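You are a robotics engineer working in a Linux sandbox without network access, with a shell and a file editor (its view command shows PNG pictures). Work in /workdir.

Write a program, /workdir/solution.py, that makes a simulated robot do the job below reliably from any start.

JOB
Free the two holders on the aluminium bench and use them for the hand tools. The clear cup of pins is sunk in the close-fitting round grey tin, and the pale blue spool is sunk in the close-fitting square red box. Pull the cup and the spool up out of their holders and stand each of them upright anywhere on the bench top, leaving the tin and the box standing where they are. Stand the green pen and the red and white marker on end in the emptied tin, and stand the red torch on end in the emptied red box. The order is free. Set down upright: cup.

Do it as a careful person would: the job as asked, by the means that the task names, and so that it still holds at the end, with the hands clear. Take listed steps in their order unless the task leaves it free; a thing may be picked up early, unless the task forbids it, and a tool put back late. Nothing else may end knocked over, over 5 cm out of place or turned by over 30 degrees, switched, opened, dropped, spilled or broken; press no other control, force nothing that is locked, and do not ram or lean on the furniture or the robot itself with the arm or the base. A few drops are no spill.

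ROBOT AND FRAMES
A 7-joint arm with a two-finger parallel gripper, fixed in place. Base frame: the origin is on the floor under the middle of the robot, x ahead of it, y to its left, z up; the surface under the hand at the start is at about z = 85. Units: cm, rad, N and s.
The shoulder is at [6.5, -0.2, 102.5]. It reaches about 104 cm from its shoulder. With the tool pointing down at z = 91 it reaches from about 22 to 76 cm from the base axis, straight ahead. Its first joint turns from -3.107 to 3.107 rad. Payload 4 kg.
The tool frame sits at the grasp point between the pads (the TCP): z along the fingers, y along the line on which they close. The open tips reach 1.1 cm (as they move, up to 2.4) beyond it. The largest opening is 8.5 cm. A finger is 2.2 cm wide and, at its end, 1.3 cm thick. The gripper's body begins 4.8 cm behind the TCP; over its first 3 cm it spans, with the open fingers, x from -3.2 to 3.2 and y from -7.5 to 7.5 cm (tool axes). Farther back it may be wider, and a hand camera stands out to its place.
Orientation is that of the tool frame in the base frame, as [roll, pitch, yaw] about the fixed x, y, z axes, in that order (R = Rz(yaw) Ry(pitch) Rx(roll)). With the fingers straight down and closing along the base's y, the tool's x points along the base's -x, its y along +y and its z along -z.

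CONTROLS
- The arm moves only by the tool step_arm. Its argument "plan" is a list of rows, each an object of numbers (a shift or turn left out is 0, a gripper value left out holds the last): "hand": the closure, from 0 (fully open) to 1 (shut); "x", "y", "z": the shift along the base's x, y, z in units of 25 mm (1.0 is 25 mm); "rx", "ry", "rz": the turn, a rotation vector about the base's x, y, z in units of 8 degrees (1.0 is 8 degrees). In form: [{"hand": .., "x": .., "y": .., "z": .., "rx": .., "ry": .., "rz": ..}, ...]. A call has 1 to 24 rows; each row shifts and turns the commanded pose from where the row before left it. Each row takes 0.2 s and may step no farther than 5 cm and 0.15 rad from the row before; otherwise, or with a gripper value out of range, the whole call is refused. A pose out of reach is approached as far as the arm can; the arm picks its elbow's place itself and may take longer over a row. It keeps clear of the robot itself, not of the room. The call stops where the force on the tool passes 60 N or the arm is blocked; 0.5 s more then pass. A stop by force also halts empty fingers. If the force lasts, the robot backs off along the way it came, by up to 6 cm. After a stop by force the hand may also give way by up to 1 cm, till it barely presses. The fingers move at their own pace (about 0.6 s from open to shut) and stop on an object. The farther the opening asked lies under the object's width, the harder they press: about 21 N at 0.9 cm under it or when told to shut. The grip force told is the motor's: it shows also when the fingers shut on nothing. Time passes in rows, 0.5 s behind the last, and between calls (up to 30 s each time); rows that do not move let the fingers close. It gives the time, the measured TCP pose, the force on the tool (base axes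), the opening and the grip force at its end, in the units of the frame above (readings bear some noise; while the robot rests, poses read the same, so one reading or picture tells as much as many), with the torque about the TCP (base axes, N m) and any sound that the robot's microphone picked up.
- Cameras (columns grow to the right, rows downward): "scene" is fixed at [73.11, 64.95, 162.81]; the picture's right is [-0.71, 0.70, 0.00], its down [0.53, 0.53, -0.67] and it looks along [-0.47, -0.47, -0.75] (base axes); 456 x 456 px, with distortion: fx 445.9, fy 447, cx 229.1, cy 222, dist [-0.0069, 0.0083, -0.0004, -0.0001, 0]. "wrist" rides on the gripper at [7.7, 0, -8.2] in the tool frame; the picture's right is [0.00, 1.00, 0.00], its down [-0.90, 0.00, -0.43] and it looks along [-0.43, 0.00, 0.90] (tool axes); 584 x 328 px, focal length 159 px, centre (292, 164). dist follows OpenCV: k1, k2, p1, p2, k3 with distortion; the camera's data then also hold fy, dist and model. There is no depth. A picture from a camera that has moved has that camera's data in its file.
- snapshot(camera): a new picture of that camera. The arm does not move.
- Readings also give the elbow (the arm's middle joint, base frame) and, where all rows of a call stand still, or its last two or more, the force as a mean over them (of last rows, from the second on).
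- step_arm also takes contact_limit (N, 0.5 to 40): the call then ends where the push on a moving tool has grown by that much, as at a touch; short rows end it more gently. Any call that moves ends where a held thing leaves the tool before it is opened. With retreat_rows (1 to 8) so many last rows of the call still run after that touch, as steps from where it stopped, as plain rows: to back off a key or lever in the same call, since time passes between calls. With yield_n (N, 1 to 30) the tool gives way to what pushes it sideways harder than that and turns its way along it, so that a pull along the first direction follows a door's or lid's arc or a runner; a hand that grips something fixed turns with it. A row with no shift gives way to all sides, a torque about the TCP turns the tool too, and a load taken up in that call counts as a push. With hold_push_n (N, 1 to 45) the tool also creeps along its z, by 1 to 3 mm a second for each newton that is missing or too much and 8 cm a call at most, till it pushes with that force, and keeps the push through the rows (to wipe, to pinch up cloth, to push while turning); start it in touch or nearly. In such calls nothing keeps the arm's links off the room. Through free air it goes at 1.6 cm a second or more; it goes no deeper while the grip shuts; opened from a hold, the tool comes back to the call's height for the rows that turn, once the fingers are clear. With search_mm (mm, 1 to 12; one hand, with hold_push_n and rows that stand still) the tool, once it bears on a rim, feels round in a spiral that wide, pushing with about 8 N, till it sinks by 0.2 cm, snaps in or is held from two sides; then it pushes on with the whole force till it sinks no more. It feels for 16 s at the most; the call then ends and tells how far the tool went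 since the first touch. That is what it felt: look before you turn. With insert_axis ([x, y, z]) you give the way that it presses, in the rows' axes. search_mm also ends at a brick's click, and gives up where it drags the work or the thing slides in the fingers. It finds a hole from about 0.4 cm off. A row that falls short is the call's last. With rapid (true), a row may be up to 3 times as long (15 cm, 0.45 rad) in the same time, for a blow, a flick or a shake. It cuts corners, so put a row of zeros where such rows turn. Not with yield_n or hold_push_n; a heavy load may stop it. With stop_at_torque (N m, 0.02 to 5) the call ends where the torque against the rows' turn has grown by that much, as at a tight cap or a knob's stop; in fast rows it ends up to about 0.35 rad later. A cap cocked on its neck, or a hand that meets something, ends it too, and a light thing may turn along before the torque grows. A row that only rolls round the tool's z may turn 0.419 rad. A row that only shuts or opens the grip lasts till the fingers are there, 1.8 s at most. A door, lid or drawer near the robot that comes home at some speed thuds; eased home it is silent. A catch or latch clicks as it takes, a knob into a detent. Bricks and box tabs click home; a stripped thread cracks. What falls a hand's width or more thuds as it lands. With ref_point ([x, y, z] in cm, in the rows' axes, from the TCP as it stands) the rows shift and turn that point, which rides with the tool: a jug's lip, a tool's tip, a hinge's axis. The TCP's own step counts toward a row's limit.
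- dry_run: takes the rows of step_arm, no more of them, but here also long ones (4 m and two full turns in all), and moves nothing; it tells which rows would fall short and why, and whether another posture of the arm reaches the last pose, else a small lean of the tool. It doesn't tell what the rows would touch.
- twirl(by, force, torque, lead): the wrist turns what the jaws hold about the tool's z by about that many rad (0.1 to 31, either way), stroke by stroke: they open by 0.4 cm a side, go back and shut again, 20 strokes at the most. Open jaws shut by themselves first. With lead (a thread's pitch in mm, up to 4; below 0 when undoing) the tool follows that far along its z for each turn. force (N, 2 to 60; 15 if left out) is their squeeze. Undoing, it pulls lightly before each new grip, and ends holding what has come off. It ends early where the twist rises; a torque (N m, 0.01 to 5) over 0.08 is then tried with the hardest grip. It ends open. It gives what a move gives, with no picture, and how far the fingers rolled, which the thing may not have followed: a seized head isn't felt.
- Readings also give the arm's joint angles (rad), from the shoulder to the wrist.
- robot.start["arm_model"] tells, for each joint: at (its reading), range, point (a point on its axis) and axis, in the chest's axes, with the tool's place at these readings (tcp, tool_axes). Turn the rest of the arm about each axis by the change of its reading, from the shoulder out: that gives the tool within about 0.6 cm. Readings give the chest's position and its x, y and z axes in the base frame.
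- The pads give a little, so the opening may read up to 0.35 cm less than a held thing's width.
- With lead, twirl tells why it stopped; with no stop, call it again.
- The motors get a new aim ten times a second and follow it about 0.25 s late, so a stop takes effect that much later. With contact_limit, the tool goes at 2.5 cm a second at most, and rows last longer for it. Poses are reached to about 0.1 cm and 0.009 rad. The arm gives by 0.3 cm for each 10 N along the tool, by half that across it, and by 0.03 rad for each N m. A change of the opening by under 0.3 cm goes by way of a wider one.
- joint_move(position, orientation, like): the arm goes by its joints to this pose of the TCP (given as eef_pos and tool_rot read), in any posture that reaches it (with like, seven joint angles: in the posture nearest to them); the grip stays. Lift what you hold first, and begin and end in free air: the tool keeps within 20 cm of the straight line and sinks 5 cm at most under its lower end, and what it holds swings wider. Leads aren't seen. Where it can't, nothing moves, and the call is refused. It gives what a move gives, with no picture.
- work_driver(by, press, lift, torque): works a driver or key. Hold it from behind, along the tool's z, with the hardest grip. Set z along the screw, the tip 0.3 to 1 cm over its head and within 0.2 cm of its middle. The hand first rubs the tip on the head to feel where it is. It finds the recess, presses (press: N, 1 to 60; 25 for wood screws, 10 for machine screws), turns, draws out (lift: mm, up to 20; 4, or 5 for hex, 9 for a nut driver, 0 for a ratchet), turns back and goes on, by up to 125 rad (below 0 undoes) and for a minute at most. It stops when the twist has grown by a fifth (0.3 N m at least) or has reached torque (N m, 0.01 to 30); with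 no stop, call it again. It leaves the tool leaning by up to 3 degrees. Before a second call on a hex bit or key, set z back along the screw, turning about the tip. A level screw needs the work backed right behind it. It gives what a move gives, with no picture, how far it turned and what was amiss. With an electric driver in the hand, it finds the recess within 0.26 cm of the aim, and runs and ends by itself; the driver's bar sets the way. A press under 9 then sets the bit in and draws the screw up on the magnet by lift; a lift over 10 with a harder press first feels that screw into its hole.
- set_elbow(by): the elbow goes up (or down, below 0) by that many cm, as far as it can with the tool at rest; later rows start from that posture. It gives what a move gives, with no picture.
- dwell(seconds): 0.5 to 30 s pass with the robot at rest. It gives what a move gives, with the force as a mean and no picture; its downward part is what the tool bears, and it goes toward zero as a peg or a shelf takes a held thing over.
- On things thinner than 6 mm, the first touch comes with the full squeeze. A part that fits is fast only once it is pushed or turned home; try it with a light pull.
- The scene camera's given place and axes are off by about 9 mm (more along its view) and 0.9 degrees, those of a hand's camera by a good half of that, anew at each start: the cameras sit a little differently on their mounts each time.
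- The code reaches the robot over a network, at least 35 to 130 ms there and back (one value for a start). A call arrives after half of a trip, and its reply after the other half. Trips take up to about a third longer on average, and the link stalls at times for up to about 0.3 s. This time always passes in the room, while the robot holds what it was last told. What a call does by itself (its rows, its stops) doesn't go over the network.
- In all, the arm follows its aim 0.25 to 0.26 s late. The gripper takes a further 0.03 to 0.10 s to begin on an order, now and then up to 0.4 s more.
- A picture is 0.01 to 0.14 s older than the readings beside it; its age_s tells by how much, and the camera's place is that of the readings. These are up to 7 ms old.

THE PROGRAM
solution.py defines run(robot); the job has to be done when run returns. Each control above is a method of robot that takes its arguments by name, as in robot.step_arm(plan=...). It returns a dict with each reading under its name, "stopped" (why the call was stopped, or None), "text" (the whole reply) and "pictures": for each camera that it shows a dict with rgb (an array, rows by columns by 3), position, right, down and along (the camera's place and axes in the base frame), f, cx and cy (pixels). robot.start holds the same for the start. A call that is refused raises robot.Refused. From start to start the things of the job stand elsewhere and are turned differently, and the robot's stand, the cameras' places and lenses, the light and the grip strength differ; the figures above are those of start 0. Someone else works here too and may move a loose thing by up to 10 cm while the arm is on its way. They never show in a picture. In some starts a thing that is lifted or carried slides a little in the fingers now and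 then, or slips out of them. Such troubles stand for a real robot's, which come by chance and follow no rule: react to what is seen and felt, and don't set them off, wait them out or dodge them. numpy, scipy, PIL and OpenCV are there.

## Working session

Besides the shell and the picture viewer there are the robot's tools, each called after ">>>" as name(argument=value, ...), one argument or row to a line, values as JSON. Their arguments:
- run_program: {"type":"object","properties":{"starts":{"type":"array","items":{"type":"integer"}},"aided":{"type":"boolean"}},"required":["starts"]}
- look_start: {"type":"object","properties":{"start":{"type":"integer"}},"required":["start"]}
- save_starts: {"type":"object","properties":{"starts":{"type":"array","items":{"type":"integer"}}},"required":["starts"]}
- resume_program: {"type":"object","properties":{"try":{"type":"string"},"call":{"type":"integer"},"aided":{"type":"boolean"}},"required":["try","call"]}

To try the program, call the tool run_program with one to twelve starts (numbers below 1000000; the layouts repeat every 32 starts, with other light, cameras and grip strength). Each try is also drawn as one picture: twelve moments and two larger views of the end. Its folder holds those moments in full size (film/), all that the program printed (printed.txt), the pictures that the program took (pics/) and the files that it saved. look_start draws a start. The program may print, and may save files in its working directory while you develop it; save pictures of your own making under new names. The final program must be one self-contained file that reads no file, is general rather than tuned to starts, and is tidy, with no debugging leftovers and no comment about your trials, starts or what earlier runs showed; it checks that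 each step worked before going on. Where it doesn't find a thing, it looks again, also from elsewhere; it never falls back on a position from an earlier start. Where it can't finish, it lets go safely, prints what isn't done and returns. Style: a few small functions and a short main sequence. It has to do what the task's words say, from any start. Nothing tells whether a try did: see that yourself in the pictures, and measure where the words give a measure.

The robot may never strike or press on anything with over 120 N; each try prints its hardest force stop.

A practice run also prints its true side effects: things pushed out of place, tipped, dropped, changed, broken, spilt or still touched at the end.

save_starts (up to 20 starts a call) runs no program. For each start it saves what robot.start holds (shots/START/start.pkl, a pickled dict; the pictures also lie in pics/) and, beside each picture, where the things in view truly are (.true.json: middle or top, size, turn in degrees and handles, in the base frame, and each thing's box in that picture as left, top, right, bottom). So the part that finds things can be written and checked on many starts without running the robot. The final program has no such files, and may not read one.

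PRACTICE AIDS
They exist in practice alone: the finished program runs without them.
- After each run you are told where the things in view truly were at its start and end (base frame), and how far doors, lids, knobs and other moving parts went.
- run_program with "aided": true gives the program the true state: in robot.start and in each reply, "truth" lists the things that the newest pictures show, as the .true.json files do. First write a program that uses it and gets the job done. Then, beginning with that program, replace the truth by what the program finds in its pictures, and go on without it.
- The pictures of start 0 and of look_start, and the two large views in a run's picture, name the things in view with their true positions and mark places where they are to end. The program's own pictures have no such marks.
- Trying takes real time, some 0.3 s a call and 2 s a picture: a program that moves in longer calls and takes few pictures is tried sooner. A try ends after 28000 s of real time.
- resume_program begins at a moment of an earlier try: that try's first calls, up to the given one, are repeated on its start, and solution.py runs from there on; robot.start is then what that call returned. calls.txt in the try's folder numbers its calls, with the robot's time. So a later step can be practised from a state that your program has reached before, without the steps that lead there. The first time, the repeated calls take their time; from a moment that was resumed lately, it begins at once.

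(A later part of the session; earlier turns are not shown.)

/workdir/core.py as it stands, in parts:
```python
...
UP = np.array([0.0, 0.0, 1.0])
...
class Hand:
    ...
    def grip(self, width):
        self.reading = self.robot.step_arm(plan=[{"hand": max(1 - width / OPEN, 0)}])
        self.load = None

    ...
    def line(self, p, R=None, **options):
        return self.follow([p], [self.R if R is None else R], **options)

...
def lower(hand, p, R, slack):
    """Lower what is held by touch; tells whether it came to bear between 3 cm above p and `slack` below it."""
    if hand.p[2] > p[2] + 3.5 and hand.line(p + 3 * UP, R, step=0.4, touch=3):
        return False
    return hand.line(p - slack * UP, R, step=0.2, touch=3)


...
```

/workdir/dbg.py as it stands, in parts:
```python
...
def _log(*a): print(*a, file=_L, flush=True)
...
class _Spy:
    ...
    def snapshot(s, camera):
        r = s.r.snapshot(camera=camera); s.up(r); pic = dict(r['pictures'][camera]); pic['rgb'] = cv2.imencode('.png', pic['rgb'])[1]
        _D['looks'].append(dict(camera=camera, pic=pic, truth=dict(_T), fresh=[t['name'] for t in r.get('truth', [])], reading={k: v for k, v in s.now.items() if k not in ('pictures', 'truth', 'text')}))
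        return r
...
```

View /workdir/pics/z.png

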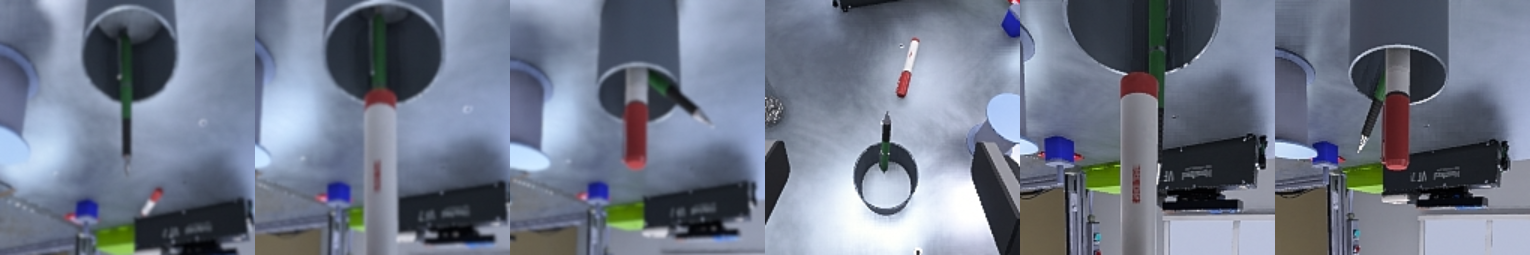

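```bash
cd /workdir && cp core.py core_v6.py && cat > jolt.py <<'E'

# ---- pen stability experiment
_VAR = VARIANT
FILLINGS = FILLINGS[:1]
BERTHS = (BERTHS[1]._replace(entries=_VAR[0], press=_VAR[1], lean=_VAR[2]), BERTHS[2])
_insert = insert
def _pen(hand):
    hand.robot.snapshot(camera='scene'); hand.robot.snapshot(camera='wrist'); return '%.0f' % _T['pen']['tilt']
def insert(hand, berth, p, R, ahead, before):
    if berth.name != 'marker': return _insert(hand, berth, p, R, ahead, before)
    out = [_pen(hand)]; ok = _insert(hand, berth, p, R, ahead, before)
    for k in range(8 * ok):
        at = hand.p; hand.grip(3.8); hand.robot.dwell(seconds=2); out.append(_pen(hand)); hand.grip(0); hand.line(at + 2.5 * UP); lower(hand, at, R, 1.2)
    _log('  JOLTS', *out); return ok
E
mk(){ (cat core.py dbg.py; sed "s/VARIANT/$1/" jolt.py) > solution.py; }; mk "((1.0, 0), 1.4, 0.16)"; tail -13 solution.py | head -3
```

```text
# ---- pen stability experiment
_VAR = ((1.0, 0), 1.4, 0.16)
FILLINGS = FILLINGS[:1]
```

>>> run_program(
  starts=[100,79,91,97,84,72],
  aided=true,
)

```text
start 100: the program ran to its end; ended at 303 s after 166 calls; force stops 0; side effects: none; picture: runs/028_start100/film.png
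truly, at the start (base frame, cm): pin cup middle [48.5, 27.3, 89.7], turned -45.0 degrees; aluminium bench top top [47.0, 36.9, 85.0], turned -45.0 degrees; sleeving spool middle [64.1, 21.7, 90.1], turned -45.0 degrees; marker pen middle [32.6, 64.9, 85.9], turned -85.0 degrees; scrap tin middle [48.5, 27.3, 88.5], turned -45.0 degrees; pen middle [14.1, 44.7, 85.5], turned -44.0 degrees; torch middle [61.7, 0.7, 87.2], turned -31.0 degrees; reject box middle [64.1, 21.7, 87.9], turned -45.0 degrees; hopper lid middle [16.8, 68.2, 99.0], turned to -0.0 degrees (shut 0.0, open 112.0); backlight button middle [5.4, 66.7, 88.4], slid to -0.0 (shut 0.0, open 0.4)
truly, at the end (base frame, cm): pin cup middle [48.4, 13.0, 89.3], turned -61.0 degrees; aluminium bench top top [47.0, 36.9, 85.0], turned -45.0 degrees; sleeving spool middle [64.1, 21.7, 90.1], turned -45.0 degrees; marker pen middle [49.4, 26.2, 92.1], turned 108.0 degrees; scrap tin middle [48.3, 28.0, 88.5], turned -46.0 degrees; pen middle [47.9, 30.9, 92.4], turned 105.0 degrees; torch middle [61.7, 0.7, 87.2], turned -31.0 degrees; reject box middle [64.1, 21.7, 87.9], turned -45.0 degrees; hopper lid middle [16.8, 68.2, 99.0], turned to -0.0 degrees (shut 0.0, open 112.0); backlight button middle [5.4, 66.7, 88.4], slid to -0.0 (shut 0.0, open 0.4); shake button middle [3.1, 69.0, 88.4], slid to -0.0 (shut 0.0, open 0.4); feed button middle [0.8, 71.3, 88.4], slid to -0.0 (shut 0.0, open 0.4)
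truly, parts that move: hopper lid turns from 0 (shut) to 112 (open) degrees: -0 at the start, -0 to -0 on the way, -0 at the end; backlight button slides from 0 (shut) to 4 (open) mm: -0 at the start, -0 to -0 on the way, -0 at the end; shake button slides from 0 (shut) to 4 (open) mm: -0 at the start, -0 to -0 on the way, -0 at the end; feed button slides from 0 (shut) to 4 (open) mm: -0 at the start, -0 to -0 on the way, -0 at the end; start enable button slides from 0 (shut) to 4 (open) mm: -0 at the start, -0 to -0 on the way, -0 at the end
Done.

start 79: the program ran to its end; ended at 343 s after 185 calls; force stops 0; side effects: none; picture: runs/028_start79/film.png
truly, at the start (base frame, cm): pin cup middle [40.4, 30.4, 89.7], turned -45.0 degrees; aluminium bench top top [47.0, 36.9, 85.0], turned -45.0 degrees; sleeving spool middle [55.9, 24.7, 90.1], turned -45.0 degrees; marker pen middle [32.9, 50.6, 85.9], turned -74.0 degrees; scrap tin middle [40.4, 30.4, 88.5], turned -45.0 degrees; pen middle [4.9, 45.3, 85.5], turned -112.0 degrees; torch middle [53.8, 12.1, 87.2], turned 119.0 degrees; reject box middle [55.9, 24.7, 87.9], turned -45.0 degrees
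truly, at the end (base frame, cm): pin cup middle [45.7, 49.6, 89.3], turned -35.0 degrees; aluminium bench top top [47.0, 36.9, 85.0], turned -45.0 degrees; sleeving spool middle [55.9, 24.7, 90.1], turned -45.0 degrees; marker pen middle [39.5, 31.1, 92.1], turned -46.0 degrees; scrap tin middle [40.9, 30.0, 88.5], turned -45.0 degrees; pen middle [43.4, 28.4, 92.4], turned -30.0 degrees; torch middle [53.8, 12.1, 87.2], turned 119.0 degrees; reject box middle [55.9, 24.7, 87.9], turned -45.0 degrees; pressed parts dish middle [72.5, 1.8, 85.4], turned -45.0 degrees
truly, parts that move: hopper lid turns from 0 (shut) to 112 (open) degrees: -0 at the start, -0 to -0 on the way, -0 at the end; backlight button slides from 0 (shut) to 4 (open) mm: -0 at the start, -0 to -0 on the way, -0 at the end; shake button slides from 0 (shut) to 4 (open) mm: -0 at the start, -0 to -0 on the way, -0 at the end; feed button slides from 0 (shut) to 4 (open) mm: -0 at the start, -0 to -0 on the way, -0 at the end
cup: the tin was not seen in its place
Done.

start 91: the program ran to its end; ended at 288 s after 166 calls; force stops 0; side effects: none; picture: runs/028_start91/film.png
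truly, at the start (base frame, cm): pin cup middle [48.9, 34.8, 89.7], turned -45.0 degrees; aluminium bench top top [47.0, 44.0, 85.0], turned -45.0 degrees; sleeving spool middle [64.5, 29.1, 90.1], turned -45.0 degrees; marker pen middle [23.5, 59.9, 85.9], turned -87.0 degrees; scrap tin middle [48.9, 34.8, 88.5], turned -45.0 degrees; pen middle [22.4, 26.7, 85.5], turned 89.0 degrees; torch middle [63.4, -0.6, 87.2], turned 78.0 degrees; reject box middle [64.5, 29.1, 87.9], turned -45.0 degrees
truly, at the end (base frame, cm): pin cup middle [54.2, 15.5, 89.3], turned -67.0 degrees; aluminium bench top top [47.0, 44.0, 85.0], turned -45.0 degrees; sleeving spool middle [64.5, 29.1, 90.1], turned -45.0 degrees; marker pen middle [49.2, 33.2, 92.1], turned 108.0 degrees; scrap tin middle [48.7, 35.0, 88.5], turned -46.0 degrees; pen middle [47.2, 37.5, 92.4], turned 124.0 degrees; torch middle [63.4, -0.6, 87.2], turned 78.0 degrees; reject box middle [64.5, 29.1, 87.9], turned -45.0 degrees; hopper lid middle [16.8, 75.2, 99.0], turned to -0.0 degrees (shut 0.0, open 112.0); backlight button middle [5.4, 73.8, 88.4], slid to -0.0 (shut 0.0, open 0.4)
truly, parts that move: hopper lid turns from 0 (shut) to 112 (open) degrees: -0 at the start, -0 to -0 on the way, -0 at the end; backlight button slides from 0 (shut) to 4 (open) mm: -0 at the start, -0 to -0 on the way, -0 at the end; shake button slides from 0 (shut) to 4 (open) mm: -0 at the start, -0 to -0 on the way, -0 at the end; feed button slides from 0 (shut) to 4 (open) mm: -0 at the start, -0 to -0 on the way, -0 at the end
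Done.

start 97: the program ran to its end; ended at 286 s after 166 calls; force stops 0; side effects: none; picture: runs/028_start97/film.png
truly, at the start (base frame, cm): pin cup middle [35.2, 21.1, 89.7], turned -45.0 degrees; aluminium bench top top [43.5, 40.5, 85.0], turned -45.0 degrees; sleeving spool middle [50.8, 15.4, 90.1], turned -45.0 degrees; marker pen middle [45.9, 45.5, 85.9], turned -3.0 degrees; scrap tin middle [35.2, 21.1, 88.5], turned -45.0 degrees; pen middle [13.9, 38.7, 85.5], turned -28.0 degrees; torch middle [30.2, 9.7, 87.2], turned -65.0 degrees; reject box middle [50.8, 15.4, 87.9], turned -45.0 degrees; hopper lid middle [13.3, 71.7, 99.0], turned to -0.0 degrees (shut 0.0, open 112.0); backlight button middle [1.9, 70.2, 88.4], slid to -0.0 (shut 0.0, open 0.4)
truly, at the end (base frame, cm): pin cup middle [35.3, 33.6, 89.3], turned -26.0 degrees; aluminium bench top top [43.5, 40.5, 85.0], turned -45.0 degrees; sleeving spool middle [50.8, 15.4, 90.1], turned -45.0 degrees; marker pen middle [36.0, 20.1, 92.1], turned 104.0 degrees; scrap tin middle [34.8, 21.7, 88.5], turned -46.0 degrees; pen middle [33.5, 24.3, 92.4], turned 120.0 degrees; torch middle [30.2, 9.7, 87.2], turned -65.0 degrees; reject box middle [50.8, 15.4, 87.9], turned -45.0 degrees; hopper lid middle [13.3, 71.7, 99.0], turned to -0.0 degrees (shut 0.0, open 112.0); shake button middle [-0.5, 72.5, 88.4], slid to -0.0 (shut 0.0, open 0.4)
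truly, parts that move: hopper lid turns from 0 (shut) to 112 (open) degrees: -0 at the start, -0 to -0 on the way, -0 at the end; backlight button slides from 0 (shut) to 4 (open) mm: -0 at the start, -0 to -0 on the way, -0 at the end; shake button slides from 0 (shut) to 4 (open) mm: -0 at the start, -0 to -0 on the way, -0 at the end
Done.

start 84: the program ran to its end; ended at 362 s after 198 calls; force stops 0; side effects: none; picture: runs/028_start84/film.png
truly, at the start (base frame, cm): pin cup middle [37.4, 33.3, 89.7], turned -45.0 degrees; aluminium bench top top [47.0, 36.9, 85.0], turned -45.0 degrees; sleeving spool middle [53.0, 27.7, 90.1], turned -45.0 degrees; marker pen middle [45.1, 47.0, 85.9], turned 84.0 degrees; scrap tin middle [37.4, 33.3, 88.5], turned -45.0 degrees; pen middle [16.3, 46.2, 85.5], turned -69.0 degrees; torch middle [41.6, 2.6, 87.2], turned -115.0 degrees; reject box middle [53.0, 27.7, 87.9], turned -45.0 degrees
truly, at the end (base frame, cm): pin cup middle [41.2, 19.3, 89.3], turned -63.0 degrees; aluminium bench top top [47.0, 36.9, 85.0], turned -45.0 degrees; sleeving spool middle [53.0, 27.7, 90.1], turned -45.0 degrees; marker pen middle [37.9, 32.4, 92.1], turned 124.0 degrees; scrap tin middle [37.1, 33.7, 88.5], turned -46.0 degrees; pen middle [35.7, 36.3, 92.4], turned 120.0 degrees; torch middle [41.6, 2.6, 87.2], turned -115.0 degrees; reject box middle [53.0, 27.7, 87.9], turned -45.0 degrees; hopper lid middle [16.8, 68.2, 99.0], turned to -0.0 degrees (shut 0.0, open 112.0); turning post middle [47.6, 72.1, 89.3], turned -45.0 degrees
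truly, parts that move: hopper lid turns from 0 (shut) to 112 (open) degrees: -0 at the start, -0 to -0 on the way, -0 at the end; backlight button slides from 0 (shut) to 4 (open) mm: -0 at the start, -0 to -0 on the way, -0 at the end; shake button slides from 0 (shut) to 4 (open) mm: -0 at the start, -0 to -0 on the way, -0 at the end; feed button slides from 0 (shut) to 4 (open) mm: -0 at the start, -0 to -0 on the way, -0 at the end
marker: its top end is hard to get at, so it is laid down and taken anew
Done.

start 72: the program ran to its end; ended at 300 s after 171 calls; force stops 0; side effects: none; picture: runs/028_start72/film.png
truly, at the start (base frame, cm): pin cup middle [52.4, 38.3, 89.7], turned -45.0 degrees; aluminium bench top top [47.0, 44.0, 85.0], turned -45.0 degrees; sleeving spool middle [67.9, 32.6, 90.1], turned -45.0 degrees; marker pen middle [25.7, 37.0, 85.9], turned -138.0 degrees; scrap tin middle [52.4, 38.3, 88.5], turned -45.0 degrees; pen middle [16.5, 52.7, 85.5], turned -135.0 degrees; torch middle [61.9, 16.4, 87.2], turned 20.0 degrees; reject box middle [67.9, 32.6, 87.9], turned -45.0 degrees
truly, at the end (base frame, cm): pin cup middle [55.2, 26.1, 89.3], turned -57.0 degrees; aluminium bench top top [47.0, 44.0, 85.0], turned -45.0 degrees; sleeving spool middle [67.9, 32.6, 90.1], turned -45.0 degrees; marker pen middle [51.3, 38.6, 92.1], turned -28.0 degrees; scrap tin middle [52.7, 37.9, 88.5], turned -44.0 degrees; pen middle [55.3, 36.3, 92.4], turned -28.0 degrees; torch middle [61.9, 16.4, 87.2], turned 20.0 degrees; reject box middle [67.9, 32.6, 87.9], turned -45.0 degrees; pressed parts dish middle [72.5, 8.9, 85.4], turned -45.0 degrees
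truly, parts that move: hopper lid turns from 0 (shut) to 112 (open) degrees: -0 at the start, -0 to -0 on the way, -0 at the end; backlight button slides from 0 (shut) to 4 (open) mm: -0 at the start, -0 to -0 on the way, -0 at the end; shake button slides from 0 (shut) to 4 (open) mm: -0 at the start, -0 to -0 on the way, -0 at the end; feed button slides from 0 (shut) to 4 (open) mm: -0 at the start, -0 to -0 on the way, -0 at the end
Done.
```

```bash
cd /workdir && cp core.py solution.py && wc -l solution.py && awk 'length>120' solution.py | wc -l && grep -n -i -E "truth|debug|dbg|pickle|open\(|imwrite|start [0-9]|trial|run 0" solution.py; ls runs | tail -5
```

```text
1058 solution.py
0
028_start72
028_start79
028_start84
028_start91
028_start97
```

```bash
cd /workdir && sed -n 1,380p solution.py
```

```text
"""Free the tin and the box, then stand the hand tools on end in them.

Things are found by fitting their outlines to the pictures. Each grasp is chosen
among many by the strain on the joints and the room around the hand.
Units: cm and rad, in the base frame.
"""
from collections import Counter, defaultdict, namedtuple
from contextlib import suppress

import cv2
import numpy as np
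from scipy.ndimage import map_coordinates, maximum_filter1d
from scipy.spatial import cKDTree
from scipy.spatial.transform import Rotation

BENCH = 85.0
FLOOR = BENCH + 0.4  # the inside bottom of a holder
OPEN = 8.53
SLIDE = 3.3  # the height kept in hand for a held thing's sliding down in the fingers
UP = np.array([0.0, 0.0, 1.0])
SHOULDER = np.array([6.5, 0.0, 102.5])
MAPPED = 90  # how far round the shoulder the bench is searched and mapped
NEVER = 1000  # the cost of a pose that cannot be taken
SEEN = 0.45  # the least fit at which a thing counts as seen
AROUND = np.radians(np.arange(0, 360, 15))


class Setback(Exception):
    """A step did not go as planned."""


class OutOfReach(Setback):
    """The arm cannot get to a pose."""


# ---------------------------------------------------------------- geometry

def norm(v):
    return np.linalg.norm(v, axis=-1)


def unit(v):
    return v / norm(v)[..., None]


def ramp(x, low, high):
    return np.clip((x - low) / (high - low), 0, 1)


def heading(angle):
    return np.stack([np.cos(angle), np.sin(angle), np.zeros_like(angle)], -1)


def azimuth(p):
    return np.arctan2(p[..., 1] - SHOULDER[1], p[..., 0] - SHOULDER[0])


def level(pose, z):
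    """The points at height z over poses (x, y, ...)."""
    return np.concatenate([pose[..., :2], np.full_like(pose[..., :1], z)], -1)


def flat_gap(points, cloud):
    """How far each point is from the cloud, seen from above."""
    return cKDTree(cloud[:, :2]).query(points[..., :2])[0]


def about_up(angles):
    return Rotation.from_rotvec(np.outer(angles, UP)).as_matrix()


def frame(y, z):
    return np.stack([np.cross(y, z), y, z], -1)


def pointing(yaw, tilt):
    """Hand orientations: fingers down, tipped towards yaw, with the camera on that side."""
    tilt = np.asarray(tilt)[..., None]
    return frame(heading(yaw - np.pi / 2), np.sin(tilt) * heading(yaw) - np.cos(tilt) * UP)


def tube(foot, axis, length, radius):
    """Points on a cylinder's wall."""
    side = unit(np.cross(axis, [0.6, 0.5, 0.4]))
    ring = radius * heading(AROUND)[:, :2] @ [side, np.cross(axis, side)]
    return (foot + np.linspace(0, length, int(length) + 2)[:, None, None] * axis + ring).reshape(-1, 3)


def around(middle, radius, step=0.7):
    """A grid of points on the bench's plane."""
    x, y = np.meshgrid(np.arange(-radius, radius, step), np.arange(-radius, radius, step))
    offsets = np.stack([x, y, 0 * x], -1)[np.hypot(x, y) < radius]
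    points = level(middle, BENCH) + offsets
    return points[(points[:, 0] > -25) & (points[:, 1] > -45)]


# ---------------------------------------------------------------- seeing

class View:
    """A picture as colour maps that can be read at points in space."""

    def __init__(self, picture, shift=np.zeros(3), on_wrist=False):
        self.axes = np.array([picture["right"], picture["down"], picture["along"]])
        self.position = picture["position"] + shift @ self.axes
        self.focal = np.array([picture["f"], picture.get("fy", picture["f"])])
        self.centre = np.array([picture["cx"], picture["cy"]]) - 0.5
        self.dist = picture.get("dist", (0, 0))
        rgb = picture["rgb"].astype(np.float32) + 8
        r, g, b = np.moveaxis(rgb, -1, 0)
        value, grey = rgb.max(-1), np.log(rgb.mean(-1))
        dim, saturation = value < 0.45 * np.percentile(value, 70), 1 - rgb.min(-1) / value
        solid = cv2.morphologyEx(np.float32(dim | (saturation > 0.45)), cv2.MORPH_CLOSE, np.ones((9, 9)))
        pale = cv2.erode(np.float32(~dim & (saturation <= 0.55)), None)
        rough = cv2.morphologyEx(cv2.GaussianBlur(grey, (0, 0), 1), cv2.MORPH_GRADIENT, np.ones((3, 3)))
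        ahead = np.s_[:len(grey) // 2, grey.shape[1] // 3:-grey.shape[1] // 3]
        tint, violet = (cv2.GaussianBlur(np.log(ratio), (0, 0), 1) for ratio in (b / r, r * b / g / g))
        tint, violet = (hue - np.median(hue[ahead][value[ahead] < 245]) for hue in (tint, violet))
        odd = (rough > 0.12) | ((tint < -0.17) & (value < 235))
        v, u = (np.indices(grey.shape) - self.centre[::-1, None, None]) / self.focal[0]
        hidden = np.where(on_wrist & (v > 0.1 + 0.5 * np.maximum(abs(u) - 0.55, 0)), np.nan, 0)
        self.maps = {
            "red": ramp(1 - np.maximum(g, b) / r, 0.15, 0.45),
            "green": ramp(1 - np.maximum(r, b) / g, 0.03, 0.22),
            "blue": (b * b / r).clip(150, 400) / 50,
            "steel": tint.clip(0) * pale / 0.12,
            "violet": violet.clip(0) * pale / 0.06,
            "dull": -np.log(b * b / r) / 0.2,
            "dark": -grey / 0.3,
            "black": -value.clip(50, 170) / 70,
            "solid": solid + hidden,
            "bare": np.where(solid, -0.75, np.where(odd, -2, 1)) + hidden,
        }

    def pixels(self, points):
        """The rows and the columns at which the points show."""
        ray = (points - self.position) @ self.axes.T
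        uv = ray[..., :2] / np.maximum(ray[..., 2:], 1e-3)
        r2 = np.minimum((uv * uv).sum(-1, keepdims=True), 1)
        uv = self.centre + self.focal * uv * (1 + self.dist[0] * r2 + self.dist[1] * r2 * r2)
        return uv[..., 1], uv[..., 0]

    def read(self, colour, points):
        """The map's values at the points, NaN where they are out of sight."""
        return map_coordinates(self.maps[colour], self.pixels(points), order=1, cval=np.nan)

    def contrast(self, colour, inner, outer):
        return np.nan_to_num(np.clip(self.read(colour, inner) - self.read(colour, outer), -1, 1))

    def blur(self, points, slack):
        """How far to either side of an edge to read, in cm."""
        return np.maximum(1.1 * norm(points - self.position) / self.focal[0], slack)[..., None]


def best_two(scores):
    """Scores from several views as one, by the two that show the thing best."""
    scores = np.sort(scores, 0)[-2:]
    return 0.35 * scores[0] + 0.65 * scores[-1]


def blobs(views, colour, points, inner, outer, count):
    """The points where the colour is strongest on an inner ring against an outer one."""
    rings = [points[:, None] + radius * heading(AROUND[::3]) for radius in (inner, outer)]
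    strength = [view.contrast(colour, *rings).mean(1) for view in views]
    return points[np.argsort(-best_two(strength))[:count]]


def with_yaws(points, yaws):
    return np.c_[np.repeat(points[:, :2], len(yaws), 0), np.tile(yaws, len(points))]


class Upright:
    """A thing of upright outlines (colour, half width, foot, top, square), of which a share may be hidden.

    Its pose is x, y and yaw.
    """

    def __init__(self, name, *outlines, hidden=0):
        self.name, self.outlines, self.hidden = name, outlines, hidden
        self.top = BENCH + max(outline[3] for outline in outlines)

    @staticmethod
    def rim(poses, half, square):
        """Points round the outline on the bench, and their outward normals."""
        if square:
            normal = heading(poses[:, 2:] + np.repeat(AROUND[::6], 8))
            offset = normal + np.tile(np.linspace(-0.85, 0.85, 8), 4)[:, None] * np.cross(UP, normal)
        else:
            normal = offset = heading(np.linspace(0, 2 * np.pi, 32, endpoint=False))
        return level(poses, BENCH)[:, None] + half * offset, normal

    def score(self, view, poses, slack):
        scores = []
        for colour, half, foot, top, square in self.outlines:
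            points, normal = self.rim(poses, half, square)
            to_camera = view.position - points
            facing = (to_camera * normal).sum(-1) / norm(to_camera[..., :2]).clip(5)
            far_side = facing < 0 if square else ramp(facing, 0.3, -0.3)
            points = points + (foot + (top - foot) * far_side)[..., None] * UP
            gap = view.blur(points, slack) * normal
            edge = np.sort(view.contrast(colour, points - gap, points + gap), 1)
            scores.append((edge.mean(1) + edge[:, int(32 * self.hidden):].mean(1)) / 2)
        return np.mean(scores, 0)

    def guesses(self, views, points):
        colour, _, _, top, square = self.outlines[0]
        return with_yaws(blobs(views, colour, points + top / 2 * UP, 3, 7.5, 1000), AROUND[:6 if square else 1])

    def cloud(self, pose):
        return np.vstack([self.rim(pose[None], half, square)[0][0] + z * UP
                          for _, half, _, top, square in self.outlines for z in np.linspace(0, top, 7)])


class Tool:
    """A rod of coloured bands (colour, from, to, radius, sharp ends), measured from the end it is to stand on.

    Its pose when lying is x and y of its middle and the yaw from that end to the other.
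    """

    def __init__(self, name, length, width, grips, bands, slope=0.0):
        self.name, self.length, self.width, self.grips = name, length, width, grips
        self.bands, self.slope = bands, slope
        self.radius = max(band[3] for band in bands)

    def lying(self, poses):
        """The foot and the axis of the tool as it lies on the bench."""
        axis = unit(heading(poses[..., 2]) + self.slope * UP)
        return level(poses - axis * self.length / 2, BENCH + self.radius - 2.5 * self.slope), axis

    def match(self, view, foot, axis, slack, bands=None):
        """How well the view shows the bands' sides and ends, for each foot and axis."""
        scores, weights = [], []
        for colour, start, end, radius, *ends in bands or self.bands:
            spine = foot + np.linspace(start, end, int(end - start) + 3)[:, None, None] * axis
            ray, gap = unit(spine - view.position), view.blur(spine, max(slack, 0.17 * radius))
            sine = norm(np.cross(axis, ray)).clip(0.2)[..., None]
            side = np.cross(axis, ray) / sine
            left, right = (view.contrast(colour, spine + k * (radius - gap).clip(0), spine + k * (radius + gap))
                           for k in (side, -side))
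            scores.append((np.minimum(left, right) / 2 + (left + right) / 4)[1:-1].mean(0))
            weights.append(np.sqrt(end - start))
            for i in ends:
                outward = axis if i else -axis
                near = np.cross(axis, side[i]) * radius
                if (end if i else start) in (0, self.length):
                    near = near * 0.85 * np.sign((outward * ray[i]).sum(-1, keepdims=True))
                step = outward * gap[i] / sine[i]
                scores.append(view.contrast(colour, spine[i] + near - step, spine[i] + near + step))
                weights.append(0.5)
        return np.average(scores, 0, weights)

    def score(self, view, poses, slack):
        return self.match(view, *self.lying(poses), slack)

    def guesses(self, views, points):
        colour, start, end, radius = self.bands[0][:4]
        spots = blobs(views, colour, points + self.radius * UP, 0, radius + 1.5, 400)
        poses = with_yaws(spots, np.arange(48) * np.pi / 24)
        return poses + (self.length - start - end) / 2 * heading(poses[:, 2])

    def cloud(self, pose):
        return tube(*self.lying(pose), self.length, self.radius)


class Toppled(Tool):
    """The spool lying on its side: a rod with a disc `width` thick at each end."""

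    def __init__(self, name, length, width, radius, barrel):
        super().__init__(name, length, width, (width / 2, length - width / 2), [barrel])
        self.radius = radius

    def score(self, view, poses, slack):
        foot, axis = self.lying(poses)
        spoke = np.einsum("ak,knd->and", heading(AROUND)[:, :2], np.broadcast_arrays(UP, np.cross(axis, UP)))
        rim = foot + np.reshape(self.grips, (2, 1, 1, 1)) * axis + self.radius * spoke
        normal = unit(np.cross(np.cross(axis, spoke), rim - view.position))
        normal *= np.sign((normal * spoke).sum(-1, keepdims=True))
        edge = rim + self.width / 2 * np.sign((normal * axis).sum(-1, keepdims=True)) * axis
        gap = view.blur(rim, slack) * normal
        discs = view.contrast("steel", edge - gap, edge + gap).mean(1)
        return 0.3 * self.match(view, foot, axis, slack) + 0.5 * (discs.min(0) + discs.mean(0))

    def guesses(self, views, points):
        return with_yaws(blobs(views, "violet", points + self.radius * UP, 1.5, 7.5, 600), AROUND[:12])


def climb(score, x, spread, rounds=9, count=150):
    """Improve x by ever narrower random sampling; returns it with its score."""
    random = np.random.default_rng(0)
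    for k in range(rounds):
        tries = x + random.normal(size=(count, len(x))) * spread * 0.7 ** k
        tries[0] = x
        x = tries[np.argsort(-score(tries))[:6]].mean(0)
    return x, score(x[None])[0]


def best_fit(score, guesses, spread):
    """Refine the three most promising guesses that lie apart, and keep the best."""
    rough, fits = score(guesses, 0.5), []
    for _ in range(3):
        guess = guesses[rough.argmax()]
        x, _ = climb(lambda tries: score(tries, 0.4), guess, spread, 4, 80)
        fits.append(climb(lambda tries: score(tries, 0), x, 0.6 * spread))
        rough[norm(guesses[:, :2] - guess[:2]) < 2] = -9
    return max(fits, key=lambda fit: fit[1])


def find(thing, views, points, least=SEEN):
    """The thing's pose, sought round these points of the bench, or None."""
    def score(poses, slack):
        return best_two([thing.score(view, poses, slack) for view in views])

    if not len(points):
        return None
    pose, fit = best_fit(score, thing.guesses(views, points), np.array([0.5, 0.5, 0.08]))
    return pose if fit > least else None


def agree(thing, a, b, within):
    if a is None:
        return False
    turned = isinstance(thing, Tool) and norm(heading(a[2]) - heading(b[2])) > 0.2
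    return norm(a[:2] - b[:2]) < within and not turned


def camera_shift(picture, p, R):
    """How far the wrist camera sits off its stated place, from the edges of the open fingertips."""
    y = OPEN / 2
    edges = [((0.94, y + 0.1, 1.1), (0.94, y + 0.55, 1.1), (0.8, 0, 0.6), 8),
             ((0.94, y, 1.1), (-0.94, y, 1.1), (0, -1, 0), 6),
             ((-0.94, y, 1.1), (-0.94, y, -2.4), (0, -1, 0), 10),
             ((0.94, y + 0.79, 1.1), (0.94, y + 0.79, 0.4), (0, 1, 0), 2)]
    points = np.vstack([np.linspace(a, b, n + 2)[1:-1] for a, b, _, n in edges])
    normals = np.vstack([[normal] * n for _, _, normal, n in edges])
    points, normals = (np.vstack([v, v * [1, -1, 1]]) @ R.T for v in (points, normals))
    view = View(picture)

    def score(shifts, gaps):
        at = p + points - (shifts @ view.axes)[:, None]
        return np.mean([view.contrast("black", at - gap * normals, at + gap * normals) for gap in gaps], (0, 2))

    shift, _ = climb(lambda x: score(x, (0.15, 0.3, 0.5)), np.zeros(3), np.array([0.5, 0.5, 1.0]), 8, 600)
    return climb(lambda x: score(x, (0.05, 0.1)), shift, np.array([0.08, 0.08, 0.16]), 8)


# ---------------------------------------------------------------- the things

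TIN_WALL = ("dark", 3.73, 0, 7.0, False)
BOX_WALL = ("red", 3.9, 0, 5.7, True)
TIN = Upright("tin", TIN_WALL)
BOX = Upright("box", BOX_WALL, hidden=0.4)
FULL_BOX = Upright("box", BOX_WALL, ("blue", 3.4, 9.6, 9.9, False), hidden=0.4)
FROM, TO = 0, -1
TORCH = Tool("torch", 16.7, 2.95, (10.0, 12.5),
             [("red", 0, 3.95, 2.2, FROM), ("red", 5.95, 16.7, 1.45, TO)], slope=-0.06)
MARKER = Tool("marker", 13.5, 1.8, (10.5, 6.5, 2.5),
              [("red", 9.05, 13.5, 0.9, FROM, TO), ("red", 0, 0.85, 0.82, FROM, TO)])
PEN = Tool("pen", 14.2, 1.05, (10.8, 7.0, 3.0),
           [("green", 1.0, 9.1, 0.5, FROM, TO), ("dark", 9.1, 12.4, 0.5)])

# A filling is gripped `grip` above its foot. It looks like `full` in its holder, like `alone` upright on the bench
# and like `toppled` on its side, and is sought within `stray` of where it left the fingers.
Filling = namedtuple("Filling", "name width height grip holder full alone toppled stray")
FILLINGS = (Filling("cup", 6.15, 8.5, 8.8, TIN, TIN, Upright("cup", ("dull", 2.4, 0, 2.2, False)), None, 4),
            Filling("spool", 6.8, 9.5, 8.6, BOX, FULL_BOX, Upright("spool", ("blue", 3.4, 9.2, 9.5, False)),
                    Toppled("spool", 9.5, 0.4, 3.4, ("violet", 1.5, 8.0, 2.4)), 25))

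# A tool enters its holder at one of `entries` ahead of the middle, as seen from the hand, with its top leaning
# away by `lean`. It then goes `press` farther, to rest on the rim. `shows` are the bands to be seen afterwards.
Berth = namedtuple("Berth", "name tool holder entries press lean shows")
BERTHS = (Berth("torch", TORCH, BOX, (0, -1.3, 1.3), 0, 0, [("red", 11.5, 16.7, 1.45, TO)]),
          Berth("pen", PEN, TIN, (1.0, 0), 1.4, 0.16, [("green", 4.0, 9.1, 0.5, TO), PEN.bands[1]]),
          Berth("marker", MARKER, TIN, (-1.2, 0), 0, 0, MARKER.bands[:1]))


class Bench:
    """What is known to stand on the bench: the job's things, and clutter carved out of the pictures."""

    def __init__(self):
        self.poses, self.clouds = {}, {"robot": tube(level(SHOULDER, 75), UP, 33, 5.5)}
        self.last_held = {}
```

```bash
cd /workdir && sed -n 380,720p solution.py
```

```text
        self.last_held = {}
        self.emptied, self.slipped, self.toppled, self.placed = set(), set(), set(), set()
        self.cells = around(SHOULDER, MAPPED, 1.25)
        self.bare = np.zeros(len(self.cells), bool)
        self.to_ours = np.full(len(self.cells), np.inf)
        self.voxels = self.cells[:, None] + np.arange(0.5, 20, 1.5)[:, None] * UP
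        self.solid = np.zeros(self.voxels.shape[:2], int)
        self.empty = np.zeros(self.voxels.shape[:2], bool)

    def carve(self, view):
        seen = view.read("solid", self.voxels)
        self.solid += seen > 0.5
        self.empty |= seen < 0.5

    def map_top(self, views):
        self.bare = np.nansum([view.read("bare", self.cells) for view in views], 0) > 0

    def note(self, name, cloud):
        self.clouds[name] = cloud
        self.to_ours = np.minimum(self.to_ours, flat_gap(self.cells, cloud))

    def forget(self, name):
        self.clouds.pop(name, None)
        self.poses.pop(name, None)

    def others(self, name):
        return np.vstack([cloud for other, cloud in self.clouds.items() if other != name])

    def locate(self, thing, views, near=SHOULDER, within=MAPPED, steady=0.0, least=SEEN):
        """Look for the thing where no other is, and note it. A known pose within `steady` of the new one is kept."""
        points = around(near, within)
        pose = find(thing, views, points[flat_gap(points, self.others(thing.name)) > 1.2], least)
        if pose is not None:
            if not agree(thing, self.poses.get(thing.name), pose, steady):
                self.poses[thing.name] = pose
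            self.note(thing.name, thing.cloud(self.poses[thing.name]))
        return pose

    def trace(self, filling, views):
        """Note where the cup or spool has ended up: back in its holder, on its side, or upright on the bench."""
        name, holder = filling.name, filling.holder
        self.forget(name)
        self.toppled.discard(name)
        pose = find(filling.alone, views, around(self.last_held[name], filling.stray))
        if pose is not None and norm(pose[:2] - self.poses[holder.name][:2]) < 6.5:
            self.emptied.discard(holder)
        elif pose is None and filling.toppled and self.locate(filling.toppled, views) is not None:
            self.emptied.add(holder)
            self.toppled.add(name)
        else:
            place = level(self.last_held[name] if pose is None else pose, BENCH)
            self.note(name, tube(place, UP, filling.height, filling.width / 2))
            if pose is not None:
                self.emptied.add(holder)
                self.poses[name] = pose

    def shows(self, filling, views):
        """Whether the cup or spool has been seen upright on the bench after being set down there."""
        name = filling.name
        if name in self.last_held and name not in self.placed:
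            self.trace(filling, views)
            if name in self.poses and name not in self.toppled | self.slipped:
                self.placed.add(name)
        return name in self.placed

    def obstacles(self, left_out=None):
        stacked = np.logical_and.accumulate((self.solid > 1) & ~self.empty, 1) & (self.to_ours > 3.8)[:, None]
        return cKDTree(np.vstack([self.voxels[stacked], self.others(left_out)]))

    def crowding(self, points, radius, left_out):
        """For each row of points, a cost for coming near clutter, an edge or another thing."""
        taken = np.vstack([self.cells[~self.bare & (self.to_ours > 2.5)], self.others(left_out)])
        room = np.minimum(flat_gap(points, taken), MAPPED - 5 - norm((points - SHOULDER)[..., :2]))
        return 40 * ramp(room.min(1) - radius, 4, 0)

    def hindrance(self, spots, radius):
        """A cost for standing a thing where it would be in the hand's way later."""
        cost = np.zeros(len(spots))
        for name, cloud in self.clouds.items():
            cost += (1 if name in ("tin", "box", "cup") else 6) * ramp(flat_gap(spots, cloud) - radius, 15, 3) ** 2
            if name in ("tin", "box"):
                cost += 4 * ramp(flat_gap(spots, np.linspace(cloud.mean(0), SHOULDER, 30)) - radius, 15, 3)
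        return cost


# ---------------------------------------------------------------- the arm

def singular(q):
    """From 0 to 1, how near the postures come to having shoulder and wrist straight at once."""
    return ramp(np.hypot(q[..., 1], q[..., 5]), 0.35, 0.05)


class Arm:
    """The arm's kinematics, for many postures at once."""

    def __init__(self, start):
        model, origin, chest = start["arm_model"], np.array(start["chest position"]), np.array(start["chest axes"])
        self.at = np.array(model["at"])
        self.low, self.high = np.array(model["range"]).T
        self.points, self.axes = origin + model["point"] @ chest, unit(model["axis"] @ chest)
        self.tcp, self.tool = origin + model["tcp"] @ chest, (model["tool_axes"] @ chest).T

    def forward(self, q):
        """The hand's poses and the Jacobians (lengths in units of 30 cm)."""
        R, shift, points, axes = np.tile(np.eye(3), (len(q), 1, 1)), 0, [], []
        for angle, point, axis in zip((q - self.at).T[..., None, None], self.points, self.axes):
            points.append(R @ point + shift)
            axes.append(R @ axis)
            K = np.cross(np.eye(3), axis)
            R = R @ (np.eye(3) + np.sin(angle) * K + (1 - np.cos(angle)) * (K @ K))
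            shift = points[-1] - R @ point
        p = R @ self.tcp + shift
        return p, R @ self.tool, np.concatenate([np.cross(axes, p - points) / 30, axes], 2).transpose(1, 2, 0)

    def postures(self, p, R):
        """Elbow-up joint angles for the poses, and how near each comes to a limit."""
        q = np.tile([0, 0.5, 0, 1.4, 0, 1.1, 0], (len(p), 1))
        q[:, 0] = azimuth(p - 31 * R[:, :, 2])
        roll = self.forward(q)[1].transpose(0, 2, 1) @ R
        q[:, 6] = np.arctan2(roll[:, 0, 1] - roll[:, 1, 0], roll[:, 0, 0] + roll[:, 1, 1])
        for k in range(32):
            now_p, now_R, J = self.forward(q)
            error = np.c_[(p - now_p) / 30, np.cross(now_R, R, axis=1).sum(2) / 2][..., None]
            pull = (-0.3 * (k < 25) * q * np.eye(7)[2])[..., None]
            Jt = J.transpose(0, 2, 1)
            step = (pull + Jt @ np.linalg.solve(J @ Jt + 1e-3 * np.eye(6), error - J @ pull))[..., 0]
            q = (q + step / np.maximum(1, 2 * abs(step).max(1, keepdims=True)) + np.pi) % (2 * np.pi) - np.pi
            q[:, 3] = q[:, 3].clip(0.1, 2.9)
        margin = np.minimum(q - self.low - 0.2 * np.eye(7)[3], self.high - q)
        strain = (((0.35 - margin).clip(0) / 0.2) ** 2).sum(1) + 0.2 * q[:, 4] ** 2
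        strain += ramp(abs(q[:, 5]), 0.35, 0) ** 2 + 20 * singular(q) ** 2
        strain += 2 * ramp(q[:, 0], 1.3, 1.6) * ramp(q[:, 1], 0.7, 0.3)  # the upper arm nears the stand's post
        return q, np.where((norm(error[..., 0]) < 0.005) & (margin.min(1) > 0), strain, NEVER)


def finger_reach(width):
    """How far the fingertips reach beyond the TCP."""
    return np.interp(width, [2.1, 4.25, 6.1, 8.5], [2.42, 2.2, 1.88, 1.07])


def hand_balls(width):
    """Balls (x, y, z, radius) in the tool frame that fill the hand and wrist; the first four are the fingers."""
    side = np.array([(0, width / 2 + 0.6, finger_reach(width) - 1.3, 1.2), (0, width / 2 + 1.7, -2.5, 1.8),
                     (0, 0.15 * width + 4.2, -6.3, 2.2), (6.5, 2.5, -17, 3.0)])
    wrist = [(0, 0, -8.5, 3.8), (8.2, 0, -9.3, 3.0)] + [(0, 0, z, 4.7) for z in (-13, -18, -24, -31)]
    return np.vstack([np.stack([side, side * [1, -1, 1, 1]], 1).reshape(-1, 4), wrist])


def gaps(p, R, balls, obstacles):
    """The room round each ball at each pose; the bench counts for all but the fingers."""
    centres = p[:, None] + balls[:, :3] @ R.transpose(0, 2, 1)
    room = obstacles.query(centres, distance_upper_bound=10)[0].clip(0, 10)
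    room[:, 4:] = np.minimum(room, centres[..., 2] - BENCH)[:, 4:]
    return room - balls[:, 3]


def raised(p, R, height):
    """The poses lifted by that much, and drawn in where the arm would come to be stretched out."""
    wrist = p + height * UP - 31 * R[..., 2] - SHOULDER
    excess = norm(wrist[..., :2]) - np.sqrt(71 ** 2 - wrist[..., 2] ** 2)
    return p + height * UP - excess.clip(0, height / 2)[..., None] * unit(wrist * [1, 1, 0])


# What is held: the balls that fill it, and hand poses that would set it down, with their costs.
Load = namedtuple("Load", "name width balls ps Rs costs")


class Hand:
    """The robot's moves and looks."""

    def __init__(self, robot):
        self.robot, self.reading = robot, robot.start
        self.arm, self.bench = Arm(robot.start), Bench()
        self.load = None
        self.tried = defaultdict(list)  # the grasps tried on each thing
        self.relaid = Counter()  # how often each tool has been laid down to be taken anew
        self.shifts = []  # measurements of the wrist camera's shift, each with its fit

    @property
    def p(self):
        return np.array(self.reading["eef_pos"])

    @property
    def R(self):
        return Rotation.from_euler("xyz", self.reading["tool_rot"]).as_matrix()

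    @property
    def width(self):
        return self.reading["width"]

    def look(self):
        picture = self.robot.snapshot(camera="wrist")["pictures"]["wrist"]
        if self.width > OPEN - 0.15 and len(self.shifts) < 8:
            self.shifts.append(camera_shift(picture, self.p, self.R))
        best = sorted(self.shifts, key=lambda shift: shift[1])[len(self.shifts) // 2:]
        view = View(picture, np.median([shift for shift, _ in best], 0), on_wrist=True)
        self.bench.carve(view)
        return view

    def grip(self, width):
        self.reading = self.robot.step_arm(plan=[{"hand": max(1 - width / OPEN, 0)}])
        self.load = None

    def take(self, reading):
        self.reading = reading
        if self.load:
            self.bench.last_held[self.load.name] = self.p + self.R @ self.load.balls[0, :3]
            if self.width < 0.55 * self.load.width:
                self.bench.slipped.add(self.load.name)
                self.load = None
                raise Setback("it slipped out of the fingers")

    def follow(self, ps, Rs, step=4.5, touch=None):
        """Go through the poses; with touch (N), stop at a contact and tell whether there was one."""
        ps, Rs = np.vstack([self.p, ps]), np.concatenate([[self.R], Rs])
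        turns = Rotation.from_matrix(Rs[1:] @ Rs[:-1].transpose(0, 2, 1)).as_rotvec()
        rows = []
        for shift, turn in zip(np.diff(ps, axis=0), turns):
            count = int(max(norm(shift) / step, norm(turn) / 0.14)) + 1
            values = np.r_[shift / 2.5, turn / np.radians(8)] / count
            rows += [dict(zip(("x", "y", "z", "rx", "ry", "rz"), values.tolist()))] * count
        for first in range(0, len(rows), 24):
            self.take(self.robot.step_arm(plan=rows[first:first + 24], **({"contact_limit": touch} if touch else {})))
            if self.reading["stopped"]:
                break
        if touch and self.reading["stopped"]:
            return True
        if norm(self.p - ps[-1]) > 1.5:
            raise OutOfReach("the arm fell short")
        return False

    def line(self, p, R=None, **options):
        return self.follow([p], [self.R if R is None else R], **options)

    def leg(self, p, R, posture):
        """Go to a near pose by the joints or, where that is refused, in a straight line if the arm is steady on it."""
        angles = Rotation.from_matrix(R).as_euler("xyz")
        try:
            self.take(self.robot.joint_move(position=p.tolist(), orientation=angles.tolist(), like=posture.tolist()))
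        except self.robot.Refused:
            if singular(np.linspace(self.reading["joint angles"], posture, 9)).max() < 0.7:
                self.line(p, R)
        if norm(self.p - p) > 1.5:
            raise OutOfReach("the arm fell short")

    def arch(self, q):
        """How far to tip the shoulder back at each posture of a way, to pass over what stands on the bench."""
        balls, hanging, obstacles = hand_balls(self.width), np.zeros((8, 4)), self.bench.obstacles()
        if self.load:
            balls = np.vstack([balls, self.load.balls])
            hanging[:, 2], hanging[:, 3] = np.linspace(0, -norm(self.load.balls[:, :3]).max(), 8), balls[-1, 3]

        def room(lift):
            """The least room round the hand with its load, and round a load that has swivelled to hang down."""
            p, R, _ = self.arm.forward(q - np.outer(lift, np.eye(7)[1]))
            return np.c_[gaps(p, R, balls, obstacles).min(1), gaps(p, np.eye(3)[None], hanging, obstacles).min(1)]

        lift, t = np.zeros(len(q)), np.linspace(0, 1, len(q))[:, None]
        first, last = room(lift)[[0, -1]]
        wanted = np.minimum(4, np.minimum(first + 15 * t, last + 15 * (1 - t))) - 0.01
        for _ in range(28):
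            lift += 0.03 * (room(lift) < wanted).any(1)
        return lift

    def swing(self, p, R):
        """Go to a pose by the joints, in short legs, arching over whatever is in the way."""
        (goal,), (strain,) = self.arm.postures(p[None], R[None])
        if strain >= NEVER:
            raise OutOfReach("it is out of reach")
        q = np.linspace(self.reading["joint angles"], goal, 25)
        legs = int(abs(q[-1] - q[0]).max() / 0.9) + 1
        lift = maximum_filter1d(self.arch(q), 2 * (len(q) // legs) + 1)
        way = (q - np.outer(lift, np.eye(7)[1]))[np.linspace(0, len(q) - 1, legs + 1).astype(int)]
        way = way[(norm(way - q[0]) > 0) & (norm(way - q[-1]) > 0)]
        way[singular(way) > 0.5, 1] = -0.25
        for waypoint in [*zip(*self.arm.forward(way)[:2], way), (p, R, q[-1])]:
            self.leg(*waypoint)

    def cost(self, p, R, balls, obstacles, rise):
        """How awkward each pose is, with the way down to it: strain on the joints and lack of room."""
        cost = self.arm.postures(p, R)[1] + self.arm.postures(p + rise * UP, R)[1]
        room = np.min([gaps(p + height * UP, R, balls, obstacles) for height in (0, rise / 2, rise)], 0)
        return cost + (((3 - room).clip(0) / 1.5) ** 3).sum(1)

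    def survey(self, height, swerve):
        """Views of the bench from six places above it."""
        stations = [(1.3, 48), (1.0, 31), (0.7, 52), (0.5, 60), (0.4, 31), (0.1, 48)]
        views = []
        self.grip(OPEN)
        for yaw, distance in stations[::1 if azimuth(self.p) > 0.7 else -1]:
            with suppress(OutOfReach):
                self.swing(level(SHOULDER + distance * heading(yaw + swerve), height), pointing(yaw + swerve, 0.25))
            views.append(self.look())
        return views


# ---------------------------------------------------------------- the steps

def reach_for(hand, thing, grasps, costs, opening):
    """Come down to the best grasp, looking twice on the way and starting over if the thing has moved.

    Returns the thing's pose and the number of the grasp.
    """
    def look_again(expected):
        """Where the thing is now; a fainter fit will do close to where it was expected."""
        view = hand.look()
        pose = hand.bench.locate(thing, [view], expected, 14)
        if pose is not None:
            return pose
        pose, fit = climb(lambda tries: thing.score(view, tries, 0.3), expected, np.array([0.3, 0.3, 0.05]))
        return pose if fit > 0.33 else None

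    def grasp(pose):
        return [option[choice] for option in grasps(pose)]

    expected = hand.bench.poses.get(thing.name)
    for _ in range(5):
        if expected is None:
            raise Setback(f"the {thing.name} was not found")
        cost = costs(expected)
        choice = (cost + 1.5 * np.bincount(hand.tried[thing], minlength=len(cost))).argmin()
        if cost[choice] > 45:
            raise Setback(f"there is no way to get at the {thing.name}")
        hand.tried[thing].append(choice)
        p, R = grasp(expected)
        hand.swing(raised(p, R, 12), R)
        hand.grip(OPEN)
        pose = look_again(expected)
        if not agree(thing, pose, expected, 2.5):
            expected = pose
            continue
        p, R = grasp(pose)
        hand.grip(opening)
        if hand.line(p + 4.5 * UP, R, touch=8):
            raise Setback("the hand met something on its way down")
        expected, pose = pose, look_again(pose)
        if agree(thing, pose, expected, 1.2):
            p, R = grasp(pose)
            hand.line(p + 3 * UP, R)
            if hand.line(p, R, step=0.3, touch=5) and hand.p[2] > p[2] + 0.6:
                raise Setback("the fingers met something")
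```

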